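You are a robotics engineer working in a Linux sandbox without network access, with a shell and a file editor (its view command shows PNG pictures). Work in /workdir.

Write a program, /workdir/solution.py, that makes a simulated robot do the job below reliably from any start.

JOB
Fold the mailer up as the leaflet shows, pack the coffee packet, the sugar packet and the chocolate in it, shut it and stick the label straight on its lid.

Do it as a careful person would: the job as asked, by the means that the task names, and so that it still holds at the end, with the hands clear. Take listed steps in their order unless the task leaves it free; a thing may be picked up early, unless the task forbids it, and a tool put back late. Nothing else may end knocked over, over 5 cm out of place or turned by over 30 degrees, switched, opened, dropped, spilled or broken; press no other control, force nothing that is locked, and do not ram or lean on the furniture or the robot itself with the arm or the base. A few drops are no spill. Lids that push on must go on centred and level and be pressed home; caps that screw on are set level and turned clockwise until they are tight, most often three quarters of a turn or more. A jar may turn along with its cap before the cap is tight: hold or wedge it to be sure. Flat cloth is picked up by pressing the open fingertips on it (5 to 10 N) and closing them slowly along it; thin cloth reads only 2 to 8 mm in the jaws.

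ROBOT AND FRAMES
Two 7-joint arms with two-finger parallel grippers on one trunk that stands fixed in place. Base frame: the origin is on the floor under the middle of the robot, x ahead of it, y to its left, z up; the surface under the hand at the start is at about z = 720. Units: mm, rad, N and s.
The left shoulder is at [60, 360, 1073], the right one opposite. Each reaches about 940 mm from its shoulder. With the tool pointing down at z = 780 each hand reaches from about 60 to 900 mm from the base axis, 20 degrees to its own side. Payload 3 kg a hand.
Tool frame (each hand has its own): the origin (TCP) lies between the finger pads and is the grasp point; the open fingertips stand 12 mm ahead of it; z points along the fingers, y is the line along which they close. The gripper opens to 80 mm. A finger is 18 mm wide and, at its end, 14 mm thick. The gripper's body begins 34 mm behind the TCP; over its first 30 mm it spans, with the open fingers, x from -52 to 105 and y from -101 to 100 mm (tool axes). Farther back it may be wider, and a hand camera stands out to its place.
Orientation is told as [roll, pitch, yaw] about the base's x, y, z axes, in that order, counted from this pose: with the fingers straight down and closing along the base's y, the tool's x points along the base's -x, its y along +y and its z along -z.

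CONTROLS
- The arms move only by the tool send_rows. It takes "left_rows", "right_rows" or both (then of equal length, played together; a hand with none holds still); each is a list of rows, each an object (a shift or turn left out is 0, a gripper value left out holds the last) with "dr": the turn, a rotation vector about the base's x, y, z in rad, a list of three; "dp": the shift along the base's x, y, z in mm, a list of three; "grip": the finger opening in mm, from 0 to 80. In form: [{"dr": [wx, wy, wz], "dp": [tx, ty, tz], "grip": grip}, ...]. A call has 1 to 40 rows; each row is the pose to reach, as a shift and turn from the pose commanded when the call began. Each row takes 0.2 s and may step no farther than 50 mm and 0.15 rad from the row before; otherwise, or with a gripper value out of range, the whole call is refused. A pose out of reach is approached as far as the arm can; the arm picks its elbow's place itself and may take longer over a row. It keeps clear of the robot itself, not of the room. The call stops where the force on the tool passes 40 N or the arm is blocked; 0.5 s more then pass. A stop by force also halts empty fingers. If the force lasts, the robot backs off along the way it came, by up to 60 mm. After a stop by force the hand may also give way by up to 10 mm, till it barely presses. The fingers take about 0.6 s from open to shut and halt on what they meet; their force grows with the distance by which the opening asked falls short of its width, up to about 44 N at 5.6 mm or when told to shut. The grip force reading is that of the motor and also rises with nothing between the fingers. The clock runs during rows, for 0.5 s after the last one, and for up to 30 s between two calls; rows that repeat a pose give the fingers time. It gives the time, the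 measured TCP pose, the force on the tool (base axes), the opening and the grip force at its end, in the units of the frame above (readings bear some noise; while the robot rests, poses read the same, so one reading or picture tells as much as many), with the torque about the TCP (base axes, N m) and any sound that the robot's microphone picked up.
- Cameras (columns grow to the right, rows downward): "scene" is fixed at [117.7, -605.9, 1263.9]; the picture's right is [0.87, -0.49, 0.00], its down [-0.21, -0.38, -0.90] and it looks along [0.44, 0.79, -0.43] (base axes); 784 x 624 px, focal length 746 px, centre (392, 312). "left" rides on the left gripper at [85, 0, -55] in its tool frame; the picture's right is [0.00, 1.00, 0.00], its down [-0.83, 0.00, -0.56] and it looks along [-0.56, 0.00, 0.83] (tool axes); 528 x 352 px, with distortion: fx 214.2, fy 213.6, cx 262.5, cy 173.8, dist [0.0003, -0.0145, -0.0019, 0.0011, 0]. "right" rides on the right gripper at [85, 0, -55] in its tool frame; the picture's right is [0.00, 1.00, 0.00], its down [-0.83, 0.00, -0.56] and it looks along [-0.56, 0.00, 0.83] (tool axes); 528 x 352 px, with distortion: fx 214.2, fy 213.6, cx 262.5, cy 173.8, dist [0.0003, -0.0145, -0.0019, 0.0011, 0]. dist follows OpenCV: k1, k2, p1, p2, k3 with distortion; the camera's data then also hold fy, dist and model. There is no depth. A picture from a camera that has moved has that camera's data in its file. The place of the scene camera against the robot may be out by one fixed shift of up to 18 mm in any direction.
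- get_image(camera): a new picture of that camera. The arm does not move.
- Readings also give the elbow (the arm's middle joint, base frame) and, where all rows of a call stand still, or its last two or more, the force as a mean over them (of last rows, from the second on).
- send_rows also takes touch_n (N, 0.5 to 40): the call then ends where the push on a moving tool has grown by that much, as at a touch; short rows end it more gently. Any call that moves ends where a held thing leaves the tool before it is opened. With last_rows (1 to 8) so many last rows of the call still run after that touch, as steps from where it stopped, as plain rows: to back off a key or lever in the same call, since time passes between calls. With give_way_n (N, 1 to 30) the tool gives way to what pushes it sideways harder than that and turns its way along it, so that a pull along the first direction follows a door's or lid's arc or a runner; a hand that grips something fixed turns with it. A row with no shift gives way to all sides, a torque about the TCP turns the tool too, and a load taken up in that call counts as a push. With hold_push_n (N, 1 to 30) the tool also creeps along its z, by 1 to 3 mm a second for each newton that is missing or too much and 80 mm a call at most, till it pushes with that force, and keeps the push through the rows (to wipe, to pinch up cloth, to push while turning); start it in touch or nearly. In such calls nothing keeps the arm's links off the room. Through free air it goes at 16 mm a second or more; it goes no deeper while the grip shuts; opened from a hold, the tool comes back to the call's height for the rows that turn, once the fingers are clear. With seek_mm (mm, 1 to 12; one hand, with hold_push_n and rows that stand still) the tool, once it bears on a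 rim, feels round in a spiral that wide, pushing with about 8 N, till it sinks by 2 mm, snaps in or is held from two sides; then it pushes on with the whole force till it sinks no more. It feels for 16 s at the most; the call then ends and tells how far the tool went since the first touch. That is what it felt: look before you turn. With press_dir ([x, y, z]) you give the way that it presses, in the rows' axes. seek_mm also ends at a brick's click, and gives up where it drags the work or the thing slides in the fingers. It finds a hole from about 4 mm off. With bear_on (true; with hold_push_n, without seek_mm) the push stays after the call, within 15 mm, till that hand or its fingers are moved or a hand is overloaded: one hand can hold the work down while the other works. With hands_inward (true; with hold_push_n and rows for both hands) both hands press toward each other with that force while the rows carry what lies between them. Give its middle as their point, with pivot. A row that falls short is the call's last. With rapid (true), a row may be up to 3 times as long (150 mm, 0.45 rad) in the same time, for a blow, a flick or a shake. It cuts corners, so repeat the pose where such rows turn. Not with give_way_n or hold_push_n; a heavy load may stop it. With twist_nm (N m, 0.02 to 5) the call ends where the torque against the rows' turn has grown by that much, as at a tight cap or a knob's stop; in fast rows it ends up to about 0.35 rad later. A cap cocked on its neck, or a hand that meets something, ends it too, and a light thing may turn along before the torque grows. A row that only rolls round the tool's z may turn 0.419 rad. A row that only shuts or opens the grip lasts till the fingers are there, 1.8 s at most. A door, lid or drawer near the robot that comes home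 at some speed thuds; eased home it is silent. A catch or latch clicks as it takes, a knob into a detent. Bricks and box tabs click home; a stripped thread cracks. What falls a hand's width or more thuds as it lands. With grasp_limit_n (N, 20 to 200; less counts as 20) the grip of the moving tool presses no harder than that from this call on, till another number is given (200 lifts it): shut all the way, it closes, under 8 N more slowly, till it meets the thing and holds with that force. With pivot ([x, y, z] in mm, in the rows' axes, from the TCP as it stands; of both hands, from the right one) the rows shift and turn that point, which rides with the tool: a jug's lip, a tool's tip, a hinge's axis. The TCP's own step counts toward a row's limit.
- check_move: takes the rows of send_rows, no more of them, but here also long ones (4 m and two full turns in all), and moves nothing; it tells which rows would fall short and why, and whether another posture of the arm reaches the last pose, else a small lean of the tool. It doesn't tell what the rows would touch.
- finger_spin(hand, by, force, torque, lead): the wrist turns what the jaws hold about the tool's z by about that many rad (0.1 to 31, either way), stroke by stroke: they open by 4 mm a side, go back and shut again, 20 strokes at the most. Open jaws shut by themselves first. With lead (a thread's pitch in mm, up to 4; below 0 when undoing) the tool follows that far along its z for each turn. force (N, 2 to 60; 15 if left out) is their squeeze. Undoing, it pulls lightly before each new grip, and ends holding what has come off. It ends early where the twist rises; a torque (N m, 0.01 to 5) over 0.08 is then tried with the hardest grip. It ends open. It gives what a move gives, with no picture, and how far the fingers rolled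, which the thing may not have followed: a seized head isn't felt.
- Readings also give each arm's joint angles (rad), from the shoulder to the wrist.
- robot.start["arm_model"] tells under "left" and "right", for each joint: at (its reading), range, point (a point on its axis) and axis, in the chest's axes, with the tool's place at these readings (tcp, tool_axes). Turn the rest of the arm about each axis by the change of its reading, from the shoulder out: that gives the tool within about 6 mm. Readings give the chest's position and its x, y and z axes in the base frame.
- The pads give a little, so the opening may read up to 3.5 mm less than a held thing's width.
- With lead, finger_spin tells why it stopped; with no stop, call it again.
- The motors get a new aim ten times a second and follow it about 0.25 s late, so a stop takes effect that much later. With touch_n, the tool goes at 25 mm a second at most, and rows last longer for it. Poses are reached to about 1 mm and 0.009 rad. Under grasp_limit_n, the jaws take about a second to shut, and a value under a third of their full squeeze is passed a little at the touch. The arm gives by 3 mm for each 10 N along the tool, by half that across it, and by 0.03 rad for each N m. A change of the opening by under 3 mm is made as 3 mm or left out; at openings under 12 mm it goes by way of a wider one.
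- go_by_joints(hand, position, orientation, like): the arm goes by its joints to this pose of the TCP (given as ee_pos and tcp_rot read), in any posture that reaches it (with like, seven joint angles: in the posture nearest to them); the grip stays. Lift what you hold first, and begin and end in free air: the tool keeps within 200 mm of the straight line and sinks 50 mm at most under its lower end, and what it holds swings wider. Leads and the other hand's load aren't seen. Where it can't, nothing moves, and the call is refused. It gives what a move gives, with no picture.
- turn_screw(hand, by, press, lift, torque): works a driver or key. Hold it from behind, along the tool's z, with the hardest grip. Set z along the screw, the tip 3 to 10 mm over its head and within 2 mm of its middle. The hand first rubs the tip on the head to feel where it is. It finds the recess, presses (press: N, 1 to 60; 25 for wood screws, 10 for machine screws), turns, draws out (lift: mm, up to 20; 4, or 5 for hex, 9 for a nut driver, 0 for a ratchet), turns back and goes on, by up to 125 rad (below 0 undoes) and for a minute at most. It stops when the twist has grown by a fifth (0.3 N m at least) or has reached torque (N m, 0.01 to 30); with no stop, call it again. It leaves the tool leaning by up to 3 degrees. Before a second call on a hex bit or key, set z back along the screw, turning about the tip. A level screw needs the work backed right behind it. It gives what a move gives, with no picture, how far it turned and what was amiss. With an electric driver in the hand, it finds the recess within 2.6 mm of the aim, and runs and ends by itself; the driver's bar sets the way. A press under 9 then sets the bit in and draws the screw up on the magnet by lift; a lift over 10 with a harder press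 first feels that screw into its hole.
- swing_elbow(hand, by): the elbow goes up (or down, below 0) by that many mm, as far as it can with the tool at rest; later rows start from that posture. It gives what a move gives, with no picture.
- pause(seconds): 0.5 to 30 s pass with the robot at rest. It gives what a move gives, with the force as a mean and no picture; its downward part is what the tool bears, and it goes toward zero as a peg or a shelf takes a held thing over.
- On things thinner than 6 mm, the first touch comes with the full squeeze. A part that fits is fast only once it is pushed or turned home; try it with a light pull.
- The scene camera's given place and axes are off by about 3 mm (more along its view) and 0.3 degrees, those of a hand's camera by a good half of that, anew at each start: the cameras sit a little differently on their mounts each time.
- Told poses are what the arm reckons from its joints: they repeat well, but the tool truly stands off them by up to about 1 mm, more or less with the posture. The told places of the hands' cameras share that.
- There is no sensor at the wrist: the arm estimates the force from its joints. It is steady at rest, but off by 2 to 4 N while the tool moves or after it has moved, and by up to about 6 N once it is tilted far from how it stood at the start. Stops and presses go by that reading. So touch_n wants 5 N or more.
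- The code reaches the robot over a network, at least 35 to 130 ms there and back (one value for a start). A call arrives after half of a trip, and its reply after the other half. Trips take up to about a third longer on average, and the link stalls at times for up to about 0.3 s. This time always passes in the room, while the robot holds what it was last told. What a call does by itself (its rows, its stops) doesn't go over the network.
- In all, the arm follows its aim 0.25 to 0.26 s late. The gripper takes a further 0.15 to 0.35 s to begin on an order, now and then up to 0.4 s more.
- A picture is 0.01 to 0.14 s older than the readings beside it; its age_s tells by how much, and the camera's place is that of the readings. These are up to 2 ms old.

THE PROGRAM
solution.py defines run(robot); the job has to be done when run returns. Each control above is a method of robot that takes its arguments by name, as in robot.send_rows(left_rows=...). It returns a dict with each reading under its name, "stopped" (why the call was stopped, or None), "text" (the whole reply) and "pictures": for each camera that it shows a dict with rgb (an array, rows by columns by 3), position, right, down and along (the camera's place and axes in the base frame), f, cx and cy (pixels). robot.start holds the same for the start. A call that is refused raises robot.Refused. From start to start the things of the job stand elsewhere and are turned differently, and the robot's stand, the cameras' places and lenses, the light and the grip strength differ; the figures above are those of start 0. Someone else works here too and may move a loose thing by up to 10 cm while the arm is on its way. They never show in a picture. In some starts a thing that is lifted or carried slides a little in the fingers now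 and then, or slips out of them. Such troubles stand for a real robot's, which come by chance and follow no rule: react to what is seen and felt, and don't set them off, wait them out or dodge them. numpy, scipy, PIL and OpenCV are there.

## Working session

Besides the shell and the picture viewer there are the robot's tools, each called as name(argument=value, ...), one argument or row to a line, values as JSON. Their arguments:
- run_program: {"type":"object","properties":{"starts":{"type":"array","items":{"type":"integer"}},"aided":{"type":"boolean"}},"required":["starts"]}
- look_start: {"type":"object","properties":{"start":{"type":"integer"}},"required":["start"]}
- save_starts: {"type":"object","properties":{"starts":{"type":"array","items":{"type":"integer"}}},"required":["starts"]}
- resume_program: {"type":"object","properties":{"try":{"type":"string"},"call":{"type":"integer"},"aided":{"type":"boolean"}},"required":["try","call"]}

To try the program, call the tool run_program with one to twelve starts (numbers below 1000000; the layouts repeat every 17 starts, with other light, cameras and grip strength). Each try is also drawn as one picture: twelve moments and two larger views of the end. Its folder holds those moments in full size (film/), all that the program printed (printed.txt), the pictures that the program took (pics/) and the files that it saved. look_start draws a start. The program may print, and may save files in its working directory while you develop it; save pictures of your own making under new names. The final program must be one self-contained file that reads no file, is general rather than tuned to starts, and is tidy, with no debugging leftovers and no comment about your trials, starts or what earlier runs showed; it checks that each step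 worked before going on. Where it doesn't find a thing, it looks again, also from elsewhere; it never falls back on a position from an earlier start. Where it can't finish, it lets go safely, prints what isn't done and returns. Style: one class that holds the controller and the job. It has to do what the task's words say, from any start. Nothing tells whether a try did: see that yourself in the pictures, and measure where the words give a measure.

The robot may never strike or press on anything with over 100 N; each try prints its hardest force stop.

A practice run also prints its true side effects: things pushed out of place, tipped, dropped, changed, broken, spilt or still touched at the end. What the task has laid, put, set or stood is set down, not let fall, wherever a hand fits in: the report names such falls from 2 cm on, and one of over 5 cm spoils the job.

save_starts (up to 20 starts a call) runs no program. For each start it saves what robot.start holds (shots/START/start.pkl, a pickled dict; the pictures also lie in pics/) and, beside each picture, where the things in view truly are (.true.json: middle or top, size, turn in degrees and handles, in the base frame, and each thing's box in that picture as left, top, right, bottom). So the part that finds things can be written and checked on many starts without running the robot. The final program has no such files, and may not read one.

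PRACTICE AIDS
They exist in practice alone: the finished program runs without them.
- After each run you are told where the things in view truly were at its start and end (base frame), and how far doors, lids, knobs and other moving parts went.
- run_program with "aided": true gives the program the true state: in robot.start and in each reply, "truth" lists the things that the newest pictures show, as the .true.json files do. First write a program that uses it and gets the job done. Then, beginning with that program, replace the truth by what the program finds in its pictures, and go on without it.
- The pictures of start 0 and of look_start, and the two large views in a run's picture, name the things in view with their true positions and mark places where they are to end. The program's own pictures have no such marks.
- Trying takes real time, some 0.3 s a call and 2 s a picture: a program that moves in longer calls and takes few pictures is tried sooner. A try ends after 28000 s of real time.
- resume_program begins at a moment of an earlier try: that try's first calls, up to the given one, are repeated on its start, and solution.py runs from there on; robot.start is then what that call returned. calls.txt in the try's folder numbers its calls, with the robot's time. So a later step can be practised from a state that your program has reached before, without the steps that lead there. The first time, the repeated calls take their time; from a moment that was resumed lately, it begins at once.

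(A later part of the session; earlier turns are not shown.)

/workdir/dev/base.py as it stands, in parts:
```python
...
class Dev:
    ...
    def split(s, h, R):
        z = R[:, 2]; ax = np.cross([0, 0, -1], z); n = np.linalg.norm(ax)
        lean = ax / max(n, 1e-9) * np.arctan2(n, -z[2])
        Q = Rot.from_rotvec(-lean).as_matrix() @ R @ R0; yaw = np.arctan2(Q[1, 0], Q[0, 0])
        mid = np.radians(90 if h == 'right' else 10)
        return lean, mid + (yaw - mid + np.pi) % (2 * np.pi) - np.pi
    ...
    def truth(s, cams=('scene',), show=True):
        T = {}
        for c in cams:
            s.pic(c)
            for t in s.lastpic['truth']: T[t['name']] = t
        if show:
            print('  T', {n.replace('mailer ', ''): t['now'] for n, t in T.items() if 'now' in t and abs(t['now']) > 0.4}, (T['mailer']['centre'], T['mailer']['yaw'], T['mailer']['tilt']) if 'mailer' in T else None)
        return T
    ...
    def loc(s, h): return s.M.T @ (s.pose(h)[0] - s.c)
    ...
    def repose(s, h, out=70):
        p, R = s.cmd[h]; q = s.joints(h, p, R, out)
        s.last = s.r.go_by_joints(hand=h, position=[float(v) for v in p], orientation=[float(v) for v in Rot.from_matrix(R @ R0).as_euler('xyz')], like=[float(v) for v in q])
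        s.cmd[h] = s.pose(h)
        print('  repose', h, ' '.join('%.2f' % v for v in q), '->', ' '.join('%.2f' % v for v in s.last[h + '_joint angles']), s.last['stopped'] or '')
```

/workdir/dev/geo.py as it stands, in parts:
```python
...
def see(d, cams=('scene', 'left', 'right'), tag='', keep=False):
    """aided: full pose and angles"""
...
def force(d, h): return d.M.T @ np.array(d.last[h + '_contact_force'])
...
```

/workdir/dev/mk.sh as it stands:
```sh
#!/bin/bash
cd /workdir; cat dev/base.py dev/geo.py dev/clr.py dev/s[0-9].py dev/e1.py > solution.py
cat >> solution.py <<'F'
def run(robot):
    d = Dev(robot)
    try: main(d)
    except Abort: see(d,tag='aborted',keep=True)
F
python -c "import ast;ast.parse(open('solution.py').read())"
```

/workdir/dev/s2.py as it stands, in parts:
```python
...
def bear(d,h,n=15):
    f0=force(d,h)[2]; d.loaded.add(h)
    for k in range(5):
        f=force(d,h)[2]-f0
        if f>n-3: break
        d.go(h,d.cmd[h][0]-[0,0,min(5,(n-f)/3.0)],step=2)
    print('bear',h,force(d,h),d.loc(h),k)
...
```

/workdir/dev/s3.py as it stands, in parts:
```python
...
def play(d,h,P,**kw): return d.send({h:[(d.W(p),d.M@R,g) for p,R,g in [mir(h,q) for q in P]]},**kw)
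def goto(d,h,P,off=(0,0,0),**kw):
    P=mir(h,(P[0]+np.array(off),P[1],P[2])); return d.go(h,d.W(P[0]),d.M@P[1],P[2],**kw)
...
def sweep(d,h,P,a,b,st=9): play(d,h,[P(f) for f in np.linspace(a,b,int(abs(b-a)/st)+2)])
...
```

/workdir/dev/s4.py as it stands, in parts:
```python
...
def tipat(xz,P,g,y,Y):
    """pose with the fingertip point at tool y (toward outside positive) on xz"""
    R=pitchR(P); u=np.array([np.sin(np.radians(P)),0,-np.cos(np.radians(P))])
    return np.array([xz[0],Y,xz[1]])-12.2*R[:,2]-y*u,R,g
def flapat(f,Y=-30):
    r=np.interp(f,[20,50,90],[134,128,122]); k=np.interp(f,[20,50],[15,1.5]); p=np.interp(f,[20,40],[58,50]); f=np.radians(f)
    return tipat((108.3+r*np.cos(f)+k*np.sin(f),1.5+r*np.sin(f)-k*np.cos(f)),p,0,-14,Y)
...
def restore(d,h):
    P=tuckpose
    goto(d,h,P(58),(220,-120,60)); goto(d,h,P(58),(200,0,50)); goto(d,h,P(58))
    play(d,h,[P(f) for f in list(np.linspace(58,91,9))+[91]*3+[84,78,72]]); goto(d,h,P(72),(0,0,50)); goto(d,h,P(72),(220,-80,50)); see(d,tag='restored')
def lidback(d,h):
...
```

```bash
cd /workdir; sed -n 262,283p runs/059_start7/calls.txt | tr '\n' ';'; python - <<'E'
s=open('dev/s4.py').read()
s=s.replace("list(np.linspace(58,91,9))+[91]*3+[84,78,72]","list(np.linspace(58,84,7))+[86,88,88,88]+[84,78,72]")
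open('dev/s4.py','w').write(s)
E
cat > dev/e1.py <<'E'
def st(d,tag,h='right'):
    txt=[l for l in d.last['text'].split('\n') if not l.startswith(('left_','right_','time','chest','left joints','right joints'))]
    T=d.truth((h,'scene'),False); n='mailer '+h+' '
    print(tag,'w',d.last[h+'_gripper_width'],[T[n+k]['now'] if n+k in T else None for k in ('outer wall','wall top','inner wall')],force(d,h),force(d,OTHER[h])[::2],d.loc(h)[::2],*txt)
def main(d):
    see(d); d.loaded.add('left'); h='right'; Y=-25; bear(d,'left',12)
    restore(d,h)
    goto(d,h,flapat(35),(70,0,150)); d.repose(h,120); goto(d,h,flapat(35),(60,0,20)); goto(d,h,flapat(35)); sweep(d,h,flapat,35,88,6); see(d,tag='up',keep=True)
    def at(psi,g):
        s=np.radians(psi); return tipat((105-42*np.sin(s)+4*np.cos(s),76+42*np.cos(s)+3*np.sin(s)),50,g,-g/2,Y)
    goto(d,h,tipat((118,115),50,0,0,Y))
    play(d,h,[at(f,np.interp(f,[10,55],[0,54])) for f in np.linspace(0,60,13)])
    for S in ([(110.5,62,P,54) for P in np.linspace(52,90,8)],[(110.5,z,90,g) for z,g in zip(np.linspace(62,36,8),np.linspace(54,42,8))]):
        play(d,h,[tipat((x,z),P,g,g/2,Y) for x,z,P,g in S]); st(d,'roll')
    d.loaded.add(h)
    for k in range(3):
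        play(d,h,[tipat((110,36),P,28,14,Y) for P in (92,94,96)]); st(d,'lean')
        P=tipat((109.5,36),96,18,9,Y); play(d,h,[(*P[:2],0)]*5); st(d,'shut')
        for p in (90,84,80):
            g=d.last[h+'_gripper_width']-2; P=tipat((109.5,36),p,max(10,g),max(10,g)/2,Y); play(d,h,[(*P[:2],0)]*2); st(d,p)
        if d.last[h+'_gripper_width']<12: break
        play(d,h,[(*P[:2],28)]*3)
    see(d,keep=True)
E
bash dev/mk.sh
```

```text
262 352.3 s get_image;263 352.3 s get_image;264 352.4 s get_image;265 355.8 s send_rows;266 359.3 s send_rows;267 362.3 s send_rows;268 363.2 s send_rows;269 365.3 s send_rows;270 367.6 s send_rows;271 368.9 s send_rows;272 370.7 s send_rows;273 375.1 s send_rows;274 376.0 s send_rows;275 378.0 s send_rows;276 378.1 s get_image;277 378.2 s get_image;278 378.2 s get_image;279 380.5 s send_rows;280 384.0 s go_by_joints;281 385.4 s send_rows;282 386.6 s send_rows;283 389.1 s send_rows;
```

resume_program(
  try="059_start7",
  call=269,
  aided=true,
)

```text
start 7: the program ran to its end; ended at 404 s after 47 calls; force stops 0; side effects: parcel front is still touched; parcel right side is still touched; parcel right inner is still touched; picture: runs/063_start7/film.png
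truly, at the start (base frame, mm): mailer middle [485.0, -36.0, 721.0], turned -91.0 degrees; coffee packet middle [521.0, 327.0, 738.0], turned -94.0 degrees; mailer inside top [489.0, -36.0, 723.0], turned -91.0 degrees; sugar packet middle [608.0, 315.0, 737.0], turned -99.0 degrees; chocolate middle [695.0, 304.0, 736.0], turned -95.0 degrees; label middle [667.0, -465.0, 795.0], turned -89.0 degrees; order board middle [615.0, 315.0, 735.0], turned -97.0 degrees; mailer right outer wall middle [482.0, -181.0, 721.0], turned to 0.0 degrees (shut 90.0, open 0.0); mailer left inner wall middle [490.0, 188.0, 721.0], turned to 0.0 degrees (shut 90.0, open 0.0); mailer right wall top middle [481.0, -221.0, 721.0], turned to 0.0 degrees (shut 90.0, open 0.0); mailer right back ear middle [587.0, -175.0, 721.0], turned to 0.0 degrees (shut 90.0, open 0.0); mailer left wall top middle [490.0, 149.0, 721.0], turned to 0.0 degrees (shut 90.0, open 0.0); mailer right inner wall middle [480.0, -260.0, 721.0], turned to 0.0 degrees (shut 90.0, open 0.0); mailer right front ear middle [378.0, -170.0, 721.0], turned to -0.0 degrees (shut 90.0, open 0.0); mailer back wall middle [591.0, -38.0, 721.0], turned to -0.0 degrees (shut 90.0, open 0.0); mailer left outer wall middle [489.0, 109.0, 721.0], turned to 0.0 degrees (shut 90.0, open 0.0)
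truly, at the end (base frame, mm): mailer middle [449.0, -31.0, 722.0], turned -89.0 degrees; chocolate middle [695.0, 304.0, 736.0], turned -95.0 degrees; label middle [667.0, -465.0, 795.0], turned -89.0 degrees; mailer right front ear middle [413.0, -137.0, 757.0], turned to 89.8 degrees (shut 90.0, open 0.0); mailer right inner wall middle [451.0, -133.0, 761.0], turned to 115.9 degrees (shut 90.0, open 0.0); mailer right outer wall middle [451.0, -139.0, 758.0], turned to 90.2 degrees (shut 90.0, open 0.0); mailer right wall top middle [451.0, -136.0, 796.0], turned to 63.9 degrees (shut 90.0, open 0.0); mailer left front ear middle [409.0, 76.0, 757.0], turned to 84.9 degrees (shut 90.0, open 0.0); mailer right back ear middle [491.0, -136.0, 758.0], turned to 89.8 degrees (shut 90.0, open 0.0); mailer front wall middle [380.0, -32.0, 758.0], turned to 89.3 degrees (shut 90.0, open 0.0); mailer left outer wall middle [447.0, 114.0, 722.0], turned to 0.0 degrees (shut 90.0, open 0.0); mailer left back ear middle [487.0, 74.0, 758.0], turned to 90.6 degrees (shut 90.0, open 0.0); mailer left wall top middle [446.0, 154.0, 722.0], turned to 1.1 degrees (shut 90.0, open 0.0); mailer back wall middle [520.0, -30.0, 758.0], turned to 87.4 degrees (shut 90.0, open 0.0); mailer right lid wing middle [548.0, -144.0, 862.0], turned to -51.9 degrees (shut 90.0, open 0.0); mailer left inner wall middle [446.0, 193.0, 722.0], turned to 0.0 degrees (shut 90.0, open 0.0)
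truly, parts that move: mailer right outer wall turns from 90 (shut) to 0 (open) degrees: 0 at the start, 0 to 90.3 on the way, 90.2 at the end; mailer left inner wall turns from 90 (shut) to 0 (open) degrees: 0 at the start, 0 to 0 on the way, 0 at the end; mailer right wall top turns from 90 (shut) to 0 (open) degrees: 0 at the start, 0 to 99.7 on the way, 63.9 at the end; mailer right back ear turns from 90 (shut) to 0 (open) degrees: 0 at the start, -10.2 to 152.8 on the way, 89.8 at the end; mailer left wall top turns from 90 (shut) to 0 (open) degrees: 0 at the start, 0 to 1.2 on the way, 1.1 at the end; mailer right inner wall turns from 90 (shut) to 0 (open) degrees: 0 at the start, 0 to 115.9 on the way, 115.9 at the end; mailer right front ear turns from 90 (shut) to 0 (open) degrees: -0 at the start, -0 to 143.2 on the way, 89.8 at the end; mailer back wall turns from 90 (shut) to 0 (open) degrees: -0 at the start, -0 to 90.8 on the way, 87.4 at the end
 t365 [449.2 -30.6 720.1] [  0.3  -0.2 -88.7] front=89 back=72 fearR=86 bearR=89 outerR=46 topR=7 innerR=3 fearL=85 bearL=91
bear left [-6.6 -0.7 28.8] [-75.  -69.7  55. ] 1
restored t377 [449.2 -30.8 720.3] [  0.3   0.  -88.7] front=89 back=88 fearR=86 bearR=89 outerR=46 topR~7 innerR~3 fearL=85 bearL=91 wingR=-52
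  repose right 0.84 -0.44 -1.07 2.75 0.39 0.78 -0.49 -> 0.82 -0.42 -1.04 2.75 0.42 0.79 -0.51 
up t389 [449.2 -31.2 720.3] [  0.3   0.  -88.7] front=90 back=88 fearR=89 bearR=89 outerR=83 topR=8 innerR=4 fearL=85 bearL=91 wingR=-52
roll w 54.5 [90.3, 91.7, 14.0] [ 0.7 -1.3  2.1] [-3.2 27.8] [82.9 74.8]
roll w 40.8 [90.3, 99.7, 40.8] [-0.  -1.   2.9] [-3.6 27.9] [89.6 48.1]
lean w 27.4 [90.3, 99.5, 59.0] [ 4.4 -1.6  2.9] [-3.6 28.2] [96.8 46.6]
shut w 19.2 [90.3, 79.2, 88.9] [ 2.9 -0.5  1.1] [-3.6 27.7] [100.5  47.3]
90 w 9.1 [90.3, 70.6, 109.4] [8.5 0.1 3.9] [-7.2 28.7] [104.7  48.2]
84 w 10.1 [90.1, 66.6, 113.3] [-2.5  1.4  2.4] [-6.2 28. ] [105.1  48.3]
80 w 11.3 [90.2, 64.0, 115.8] [-4.   1.3  0.8] [-7.3 29.7] [105.6  48.3]
 t404 [449.2 -31.2 720.3] [  0.3  -0.  -89.1] front=89 back=87 fearR=90 bearR=90 outerR=90 topR=64 innerR=116 fearL=85 bearL=91 wingR=-52
```

```bash
cd /workdir; tail -16 runs/063_start7/calls.txt | tr '\n' ';'; cat > dev/e1.py <<'E'
def st(d,tag,h='right'):
    txt=[l for l in d.last['text'].split('\n') if not l.startswith(('left_','right_','time','chest','left joints','right joints'))]
    T=d.truth((h,'scene'),False); n='mailer '+h+' '
    print(tag,'w',d.last[h+'_gripper_width'],[T[n+k]['now'] if n+k in T else None for k in ('outer wall','wall top','inner wall')],force(d,h),force(d,OTHER[h])[::2],d.loc(h)[::2],*txt)
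def main(d):
    see(d); d.loaded.add('left'); h='right'; Y=-25
    d.loaded.add(h)
    for z in (34,32,30,28,26,24,22):
        P=tipat((109.3,z),90,10,5,Y); play(d,h,[(*P[:2],None)]*2,grasp_limit_n=20); st(d,z)
        if force(d,h)[2]>27: break
    play(d,h,[(*P[:2],13)]*3); st(d,'loose')
    P=tipat((109.8,36),90,10,5,Y); play(d,h,[(*P[:2],50)]*4); st(d,'open')
E
bash dev/mk.sh
```

```text
301 398.6 s get_image;302 400.2 s send_rows;303 400.2 s get_image;304 400.3 s get_image;305 401.8 s send_rows;306 401.9 s get_image;307 402.0 s get_image;308 402.9 s send_rows;309 403.0 s get_image;310 403.0 s get_image;311 404.0 s send_rows;312 404.1 s get_image;313 404.1 s get_image;314 404.2 s get_image;315 404.3 s get_image;316 404.3 s get_image;
```

resume_program(
  try="063_start7",
  call=305,
  aided=true,
)

```text
start 7: the program ran to its end; ended at 412 s after 28 calls; force stops 1, the hardest at 59 N; side effects: parcel front is still touched; parcel right roll is still touched; picture: runs/064_start7/film.png
truly, at the start (base frame, mm): mailer middle [485.0, -36.0, 721.0], turned -91.0 degrees; coffee packet middle [521.0, 327.0, 738.0], turned -94.0 degrees; mailer inside top [489.0, -36.0, 723.0], turned -91.0 degrees; sugar packet middle [608.0, 315.0, 737.0], turned -99.0 degrees; chocolate middle [695.0, 304.0, 736.0], turned -95.0 degrees; label middle [667.0, -465.0, 795.0], turned -89.0 degrees; order board middle [615.0, 315.0, 735.0], turned -97.0 degrees; mailer right outer wall middle [482.0, -181.0, 721.0], turned to 0.0 degrees (shut 90.0, open 0.0); mailer left inner wall middle [490.0, 188.0, 721.0], turned to 0.0 degrees (shut 90.0, open 0.0); mailer right wall top middle [481.0, -221.0, 721.0], turned to 0.0 degrees (shut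 90.0, open 0.0); mailer right back ear middle [587.0, -175.0, 721.0], turned to 0.0 degrees (shut 90.0, open 0.0); mailer left wall top middle [490.0, 149.0, 721.0], turned to 0.0 degrees (shut 90.0, open 0.0); mailer right inner wall middle [480.0, -260.0, 721.0], turned to 0.0 degrees (shut 90.0, open 0.0); mailer right front ear middle [378.0, -170.0, 721.0], turned to -0.0 degrees (shut 90.0, open 0.0); mailer back wall middle [591.0, -38.0, 721.0], turned to -0.0 degrees (shut 90.0, open 0.0); mailer left outer wall middle [489.0, 109.0, 721.0], turned to 0.0 degrees (shut 90.0, open 0.0)
truly, at the end (base frame, mm): mailer middle [449.0, -32.0, 722.0], turned -89.0 degrees; chocolate middle [695.0, 304.0, 736.0], turned -95.0 degrees; label middle [667.0, -465.0, 795.0], turned -89.0 degrees; mailer right front ear middle [412.0, -137.0, 757.0], turned to 89.6 degrees (shut 90.0, open 0.0); mailer right inner wall middle [450.0, -133.0, 758.0], turned to 88.0 degrees (shut 90.0, open 0.0); mailer right outer wall middle [450.0, -140.0, 758.0], turned to 89.6 degrees (shut 90.0, open 0.0); mailer right wall top middle [450.0, -137.0, 794.0], turned to 91.5 degrees (shut 90.0, open 0.0); mailer left front ear middle [410.0, 76.0, 757.0], turned to 84.9 degrees (shut 90.0, open 0.0); mailer right back ear middle [489.0, -136.0, 758.0], turned to 89.6 degrees (shut 90.0, open 0.0); mailer front wall middle [380.0, -32.0, 758.0], turned to 89.4 degrees (shut 90.0, open 0.0); mailer left outer wall middle [448.0, 113.0, 722.0], turned to 0.0 degrees (shut 90.0, open 0.0); mailer left back ear middle [487.0, 73.0, 758.0], turned to 90.6 degrees (shut 90.0, open 0.0); mailer back wall middle [519.0, -31.0, 758.0], turned to 88.0 degrees (shut 90.0, open 0.0); mailer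 right lid wing middle [546.0, -145.0, 862.0], turned to -51.9 degrees (shut 90.0, open 0.0); mailer left inner wall middle [447.0, 193.0, 722.0], turned to 0.0 degrees (shut 90.0, open 0.0); mailer lid middle [523.0, -31.0, 862.0], turned to 0.1 degrees (shut 90.0, open 0.0)
truly, parts that move: mailer right outer wall turns from 90 (shut) to 0 (open) degrees: 0 at the start, 0 to 90.3 on the way, 89.6 at the end; mailer left inner wall turns from 90 (shut) to 0 (open) degrees: 0 at the start, 0 to 0 on the way, 0 at the end; mailer right wall top turns from 90 (shut) to 0 (open) degrees: 0 at the start, 0 to 99.7 on the way, 91.5 at the end; mailer right back ear turns from 90 (shut) to 0 (open) degrees: 0 at the start, 0 to 90.1 on the way, 89.6 at the end; mailer left wall top turns from 90 (shut) to 0 (open) degrees: 0 at the start, 0 to 0 on the way, 0 at the end; mailer right inner wall turns from 90 (shut) to 0 (open) degrees: 0 at the start, 0 to 109.5 on the way, 88 at the end; mailer right front ear turns from 90 (shut) to 0 (open) degrees: -0 at the start, -0 to 90 on the way, 89.6 at the end; mailer back wall turns from 90 (shut) to 0 (open) degrees: -0 at the start, -0 to 88.2 on the way, 88 at the end
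 t402 [449.8 -30.6 720.3] [  0.3   0.  -88.7] front=89 back=87 fearR=90 bearR=90 wingR=-52 outerR=90 topR=71 innerR=109 fearL=85 bearL=91
34 w 9.4 [90.3, 71.0, 109.1] [9.6 2.2 8.1] [-7. 26.] [104.8  48.3]
32 w 9.4 [90.3, 71.2, 108.9] [10.3 -0.3 15. ] [-6.8 25.7] [104.8  48.2]
30 w 9.4 [90.3, 74.2, 106.0] [10.4 -0.9 20.4] [-6.8 25.3] [104.7  47.9]
SOUND heard: click, click
28 w 9.6 [90.3, 79.8, 100.4] [10.3 -0.3 23. ] [-6.7 25. ] [104.8  47.1] heard: click, click
26 w 9.6 [90.3, 79.8, 100.4] [10.7  1.2 25.5] [-6.6 24.6] [104.8  45.3]
24 w 9.6 [90.3, 79.8, 100.4] [10.1 -0.7 25.2] [-6.7 24.8] [104.5  43.2]
22 w 9.6 [90.3, 80.8, 99.5] [11.1 -1.8 29.4] [-6.6 24.7] [104.6  42.7]
STOP stopped in row 3 (right hand): the force on the tool passed its limit at 59 N (the readings are from after the stop); the commanded pose is now the measured one
aborted t412 [449.  -31.6 720.5] [  0.    0.  -89.5] front=89 back=88 fearR=90 bearR=90 wingR=-52 outerR=90 topR=92 innerR=88 fearL=85 bearL=91
```

```bash
cd /workdir; ls; ls dev; cat dev/mk.sh; wc -l dev/*.py; cat dev/base.py
```

```text
dev
pics
runs
shots
solution.py
start0
view
base.py
cam.py
clr.py
e024.py
e1.py
geo.py
kin.py
lib.py
log1.pkl
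mk.sh
model.py
mont.py
opt.py
opt1.py
opt2.py
s1.py
s2.py
s3.py
s4.py
t1.py
t2.py
t3.py
tail.sh
#!/bin/bash
cd /workdir; cat dev/base.py dev/geo.py dev/clr.py dev/s[0-9].py dev/e1.py > solution.py
cat >> solution.py <<'F'
def run(robot):
    d = Dev(robot)
    try: main(d)
    except Abort: see(d,tag='aborted',keep=True)
F
python -c "import ast;ast.parse(open('solution.py').read())"
  143 dev/base.py
   38 dev/cam.py
   62 dev/clr.py
   29 dev/e024.py
   12 dev/e1.py
  107 dev/geo.py
   35 dev/kin.py
    7 dev/lib.py
    3 dev/model.py
   12 dev/mont.py
   18 dev/opt.py
   42 dev/opt1.py
   30 dev/opt2.py
   40 dev/s1.py
   32 dev/s2.py
   55 dev/s3.py
   40 dev/s4.py
   11 dev/t1.py
    8 dev/t2.py
   12 dev/t3.py
  736 total
import numpy as np, cv2, pickle
from scipy.spatial.transform import Rotation as Rot
R0 = np.diag([-1.0, 1.0, -1.0])
np.set_printoptions(suppress=True, linewidth=200, precision=1)
def unit(v):
    v = np.asarray(v, float); return v / np.linalg.norm(v)
def rpy(r): return Rot.from_euler('xyz', r).as_matrix() @ R0
def axes(z, x):
    z = unit(z); x = np.asarray(x, float); x = unit(x - z * (x @ z))
    return np.c_[x, np.cross(z, x), z]
MODEL = {'left': {'at': [0.09041, -0.06336, 0.02443, 2.43683, 0.00192, 0.76812, 0.11345], 'range': [[-2.86234, 2.86234], [-1.72788, 1.72788], [-2.86234, 2.86234], [0.10472, 3.03687], [-2.86234, 2.86234], [-0.57596, 3.12414], [-3.64774, 2.07694]], 'point': [[60.0, 360.0, 0.0], [60.0, 360.0, 0.0], [40.1, 361.8, 315.4], [121.9, 352.4, 320.6], [445.9, 315.4, 101.7], [445.9, 315.4, 101.7], [533.3, 305.4, -5.3]], 'axis': [[0.0, 0.0, -1.0], [0.0902, 0.9959, 0.0], [0.063, -0.0057, -0.998], [0.1145, 0.9934, 0.0015], [-0.6903, 0.0785, 0.7193], [0.1132, 0.9936, 0.0003], [-0.0001, -0.0003, 1.0]], 'slides': [False, False, False, False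, False, False, False], 'tcp': [533.4, 305.4, -105.3], 'tool_axes': [[-1.0, 0.0, -0.0001], [0.0, 1.0, 0.0003], [0.0001, 0.0003, -1.0]]}, 'right': {'at': [0.36844, -0.04782, 0.07505, 2.34031, 0.00436, 0.8484, 0.44], 'range': [[-2.86234, 2.86234], [-1.72788, 1.72788], [-2.86234, 2.86234], [0.10472, 3.03687], [-2.86234, 2.86234], [-0.57596, 3.12414], [-3.64774, 2.07694]], 'point': [[60.0, -360.0, 0.0], [60.0, -360.0, 0.0], [45.9, -365.4, 315.6], [120.3, -330.1, 319.6], [430.2, -183.7, 127.8], [430.2, -183.7, 127.8], [509.9, -146.2, 20.8]], 'axis': [[0.0, 0.0, 1.0], [-0.3601, 0.9329, 0.0], [-0.0446, -0.0172, 0.9989], [-0.429, 0.9033, -0.0036], [0.6791, 0.3198, -0.6607], [-0.4263, 0.9046, -0.0003], [0.0006, 0.0, -1.0]], 'slides': [False, False, False, False, False, False, False], 'tcp': [510.0, -146.2, -79.2], 'tool_axes': [[-1.0, -0.0004, -0.0006], [-0.0004, 1.0, 0.0], [0.0006, 0.0, -1.0]]}}
class Abort(Exception): pass
HULL = np.array([(x, y, z) for b in [((-32,32),(-102,102),(-100,-34)),((-55,-32),(-20,20),(-82,-46)),((75,116),(-17,17),(-82,-48)),((-54,54),(-54,54),(-265,-160))] for x in b[0] for y in b[1] for z in b[2]], float)
class Dev:
    low = False
    def __init__(s, robot):
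        s.r = robot; s.last = robot.start; s.cmd = {}; s.loaded = set(); s.model = robot.start.get('arm_model') or MODEL
        for h in ('left', 'right'): s.cmd[h] = s.pose(h)
    def pose(s, h):
        return np.array(s.last[h + '_ee_pos'], float), rpy(s.last[h + '_tcp_rot'])
    def send(s, paths, **kw):
        # paths: hand -> list of (p,R,grip)
        if len(paths) == 1:
            (h, path), = paths.items()
            full = []; prev = s.cmd[h]
            for q in path: full += s.line(prev, q[:2], q[2], 48, 0.148)[:-1] + [q]; prev = q
            paths = {h: full}
            for o in s.loaded - {h}: paths[o] = [(*s.cmd[o], None)]
        n = max(len(v) for v in paths.values())
        for h, path in paths.items():
            g = s.last[h + '_gripper_width']; prev = s.cmd[h][0]
            for p, R, gg in path:
                g = g if gg is None else gg
                body = (HULL @ R.T + p)[:, 2].min() - 720; tip = (np.array([(x, y * (g / 2 + 14), 12.2) for x in (-9, 9) for y in (-1, 1)]) @ R.T + p)[:, 2].min() - 720
                if body < 2 or (tip < 2 and np.linalg.norm(p - prev) > 3.3 and 'touch_n' not in kw and 'hold_push_n' not in kw and not s.low):
                    print('GUARD', h, p, 'body %.1f tip %.1f' % (body, tip)); raise Abort
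                prev = p
        for i in range(0, n, 40):
            a = {}
            for h, path in paths.items():
                path = list(path) + [path[-1]] * (n - len(path))
                p0, r0 = s.cmd[h]; rows = []
                for p, R, g in path[i:i + 40]:
                    row = {'dp': [float(v) for v in p - p0], 'dr': [float(v) for v in Rot.from_matrix(R @ r0.T).as_rotvec()]}
                    if g is not None: row['grip'] = float(g)
                    rows.append(row)
                a[h + '_rows'] = rows
            s.last = s.r.send_rows(**a, **kw)
            short = [l for l in s.last['text'].split('\n') if 'out of reach' in l]
            for l in s.last['text'].split('\n'):
                if 'sound' in l or 'heard' in l or 'click' in l: print('SOUND', l[:120])
            for h, path in paths.items():
                path = list(path) + [path[-1]] * (n - len(path))
                s.cmd[h] = path[i:i + 40][-1][:2]
                p, R = s.pose(h)
                if ((s.last['stopped'] or short) and len(set(id(q[0]) for q in path)) > 1) or h not in s.loaded: s.cmd[h] = (p, R)
            if short: print('SHORT', short[0][:260])
            if s.last['stopped'] and 'as much as' not in s.last['stopped']: print('STOP', s.last['stopped'][:300]); raise Abort
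            if s.last['stopped'] or short: break
        return s.last
    def line(s, a, b, g=None, step=45, turn=0.14):
        rv = Rot.from_matrix(b[1] @ a[1].T).as_rotvec(); d = np.asarray(b[0], float) - a[0]
        n = max(1, int(np.ceil(max(np.linalg.norm(d) / step, np.linalg.norm(rv) / turn))))
        return [(a[0] + d * k / n, Rot.from_rotvec(rv * k / n).as_matrix() @ a[1], g) for k in range(1, n + 1)]
    def split(s, h, R):
        z = R[:, 2]; ax = np.cross([0, 0, -1], z); n = np.linalg.norm(ax)
        lean = ax / max(n, 1e-9) * np.arctan2(n, -z[2])
        Q = Rot.from_rotvec(-lean).as_matrix() @ R @ R0; yaw = np.arctan2(Q[1, 0], Q[0, 0])
        mid = np.radians(90 if h == 'right' else 10)
        return lean, mid + (yaw - mid + np.pi) % (2 * np.pi) - np.pi
    def way(s, h, a, b, g=None, step=45, turn=0.14):
        (l0, y0), (l1, y1) = s.split(h, a[1]), s.split(h, b[1]); d = np.asarray(b[0], float) - a[0]
        n = max(1, int(np.ceil(max(np.linalg.norm(d) / step, np.hypot(np.linalg.norm(l1 - l0), y1 - y0) / turn * 1.02))))
        while True:
            P = [(a[0] + d * t, Rot.from_rotvec(l0 + (l1 - l0) * t).as_matrix() @ Rot.from_euler('z', y0 + (y1 - y0) * t).as_matrix() @ R0, g) for t in np.arange(n + 1) / n]
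            if max(Rot.from_matrix(u[1] @ v[1].T).magnitude() for u, v in zip(P, P[1:])) <= turn + 0.005: return P[1:]
            n += 1
    def go(s, h, p, R=None, g=None, step=45, turn=0.14, **kw):
        R = s.cmd[h][1] if R is None else R
        return s.send({h: s.way(h, s.cmd[h], (np.array(p, float), R), g, step, turn)}, **kw)
    def pic(s, c):
        r = s.r.get_image(camera=c); s.lastpic = r
        return r['pictures'][c] if 'pictures' in r else r
    def camgo(s, h, campos, along, right):
        along = unit(along); right = unit(np.array(right) - along * (along @ np.array(right))); down = np.cross(along, right)
        C = np.c_[right, down, along]; T = np.array([[0, 1, 0], [-.8263, 0, -.5633], [-.5633, 0, .8263]]).T
        R = Rot.from_matrix(C @ T.T).as_matrix()
        return s.go(h, np.array(campos) - R @ np.array([85, 0, -55.]), R)
    # ---- mailer frame helpers (aided)
    def truth(s, cams=('scene',), show=True):
        T = {}
        for c in cams:
            s.pic(c)
            for t in s.lastpic['truth']: T[t['name']] = t
        if show:
            print('  T', {n.replace('mailer ', ''): t['now'] for n, t in T.items() if 'now' in t and abs(t['now']) > 0.4}, (T['mailer']['centre'], T['mailer']['yaw'], T['mailer']['tilt']) if 'mailer' in T else None)
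        return T
    def setframe(s, c, yaw):
        s.c = np.array([c[0], c[1], 720.]); s.M = Rot.from_euler('z', yaw, degrees=True).as_matrix()
    def W(s, p): return s.c + s.M @ np.array(p, float)
    def WR(s, z, x): return s.M @ axes(z, x)
    def rep(s, h, tag=''):
        p, R = s.pose(h)
        print(tag, h, 't', s.last['time'], 'p', s.M.T @ (p - s.c), 'F', s.M.T @ np.array(s.last[h + '_contact_force']), 'w', s.last[h + '_gripper_width'], 'q', ' '.join('%.1f' % v for v in s.last[h + '_joint angles']))
    def mgo(s, h, p, R=None, **kw):
        return s.go(h, s.W(p), R, **kw)
    def go2(s, L, Rr, step=45, turn=0.14, hold=0, **kw):
        tg = {'left': L, 'right': Rr}; n = 1
        for h in tg:
            t = tg[h]; tg[h] = (s.W(t[0]), s.cmd[h][1] if len(t) < 2 or t[1] is None else t[1], t[2] if len(t) > 2 else None)
            n = max(n, len(s.line(s.cmd[h], tg[h][:2], None, step, turn)))
        paths = {}
        for h in tg:
            a = s.cmd[h]; b = tg[h]; rv = Rot.from_matrix(b[1] @ a[1].T).as_rotvec()
            paths[h] = [(a[0] + (b[0] - a[0]) * k / n, Rot.from_rotvec(rv * k / n).as_matrix() @ a[1], b[2]) for k in list(range(1, n + 1)) + [n] * hold]
        return s.send(paths, **kw)
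    def loc(s, h): return s.M.T @ (s.pose(h)[0] - s.c)
    def chain(s, h, q):
        m = s.model[h]; R = np.eye(3); t = np.zeros(3); P = []; A = []
        for point, axis, turn in zip(m['point'], m['axis'], np.array(q) - m['at']):
            p = R @ point + t; a = R @ unit(axis); P.append(p); A.append(a)
            Q = Rot.from_rotvec(a * turn).as_matrix(); R = Q @ R; t = Q @ (t - p) + p
        chest = np.array(s.last['chest position'])
        return R @ m['tcp'] + t + chest, R @ np.array(m['tool_axes']).T, np.array(P) + chest, np.array(A)
    def joints(s, h, p, R, out):
        sg = 1 if h == 'left' else -1; rng = np.array(s.model[h]['range'])
        best = None
        for q7 in (-2.5, -0.8, 1.0):
            q = np.array([0.2, 0.1, 0.2, 2.4, 0, 0.8, q7])
            for _ in range(60):
                tcp, rot_, P, A = s.chain(h, q); side = sg * unit(np.cross([0, 0, 1], p - 200 * R[:, 2] - P[0]))
                e = np.r_[(p - tcp) / 300, Rot.from_matrix(R @ rot_.T).as_rotvec(), (out - (P[3] - P[0]) @ side) / 300]
                J = np.r_[np.cross(A, tcp - P).T / 300, A.T, [np.cross(A, P[3] - P) @ side / 300 * (np.arange(7) < 3)]]
                dq = J.T @ np.linalg.solve(J @ J.T + 1e-3 * np.eye(7), e)
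                q = np.clip(q + dq * min(1, 0.3 / (np.abs(dq).max() + 1e-9)), rng[:, 0] + 0.05, rng[:, 1] - 0.05)
            cost = 20 * np.linalg.norm(e) + abs(q[4]) * 0.3 + abs(q[6] + 0.8) * 0.05 + max(0, -q[5])
            if best is None or cost < best[0]: best = cost, q
        return best[1]
    def repose(s, h, out=70):
        p, R = s.cmd[h]; q = s.joints(h, p, R, out)
        s.last = s.r.go_by_joints(hand=h, position=[float(v) for v in p], orientation=[float(v) for v in Rot.from_matrix(R @ R0).as_euler('xyz')], like=[float(v) for v in q])
        s.cmd[h] = s.pose(h)
        print('  repose', h, ' '.join('%.2f' % v for v in q), '->', ' '.join('%.2f' % v for v in s.last[h + '_joint angles']), s.last['stopped'] or '')
```

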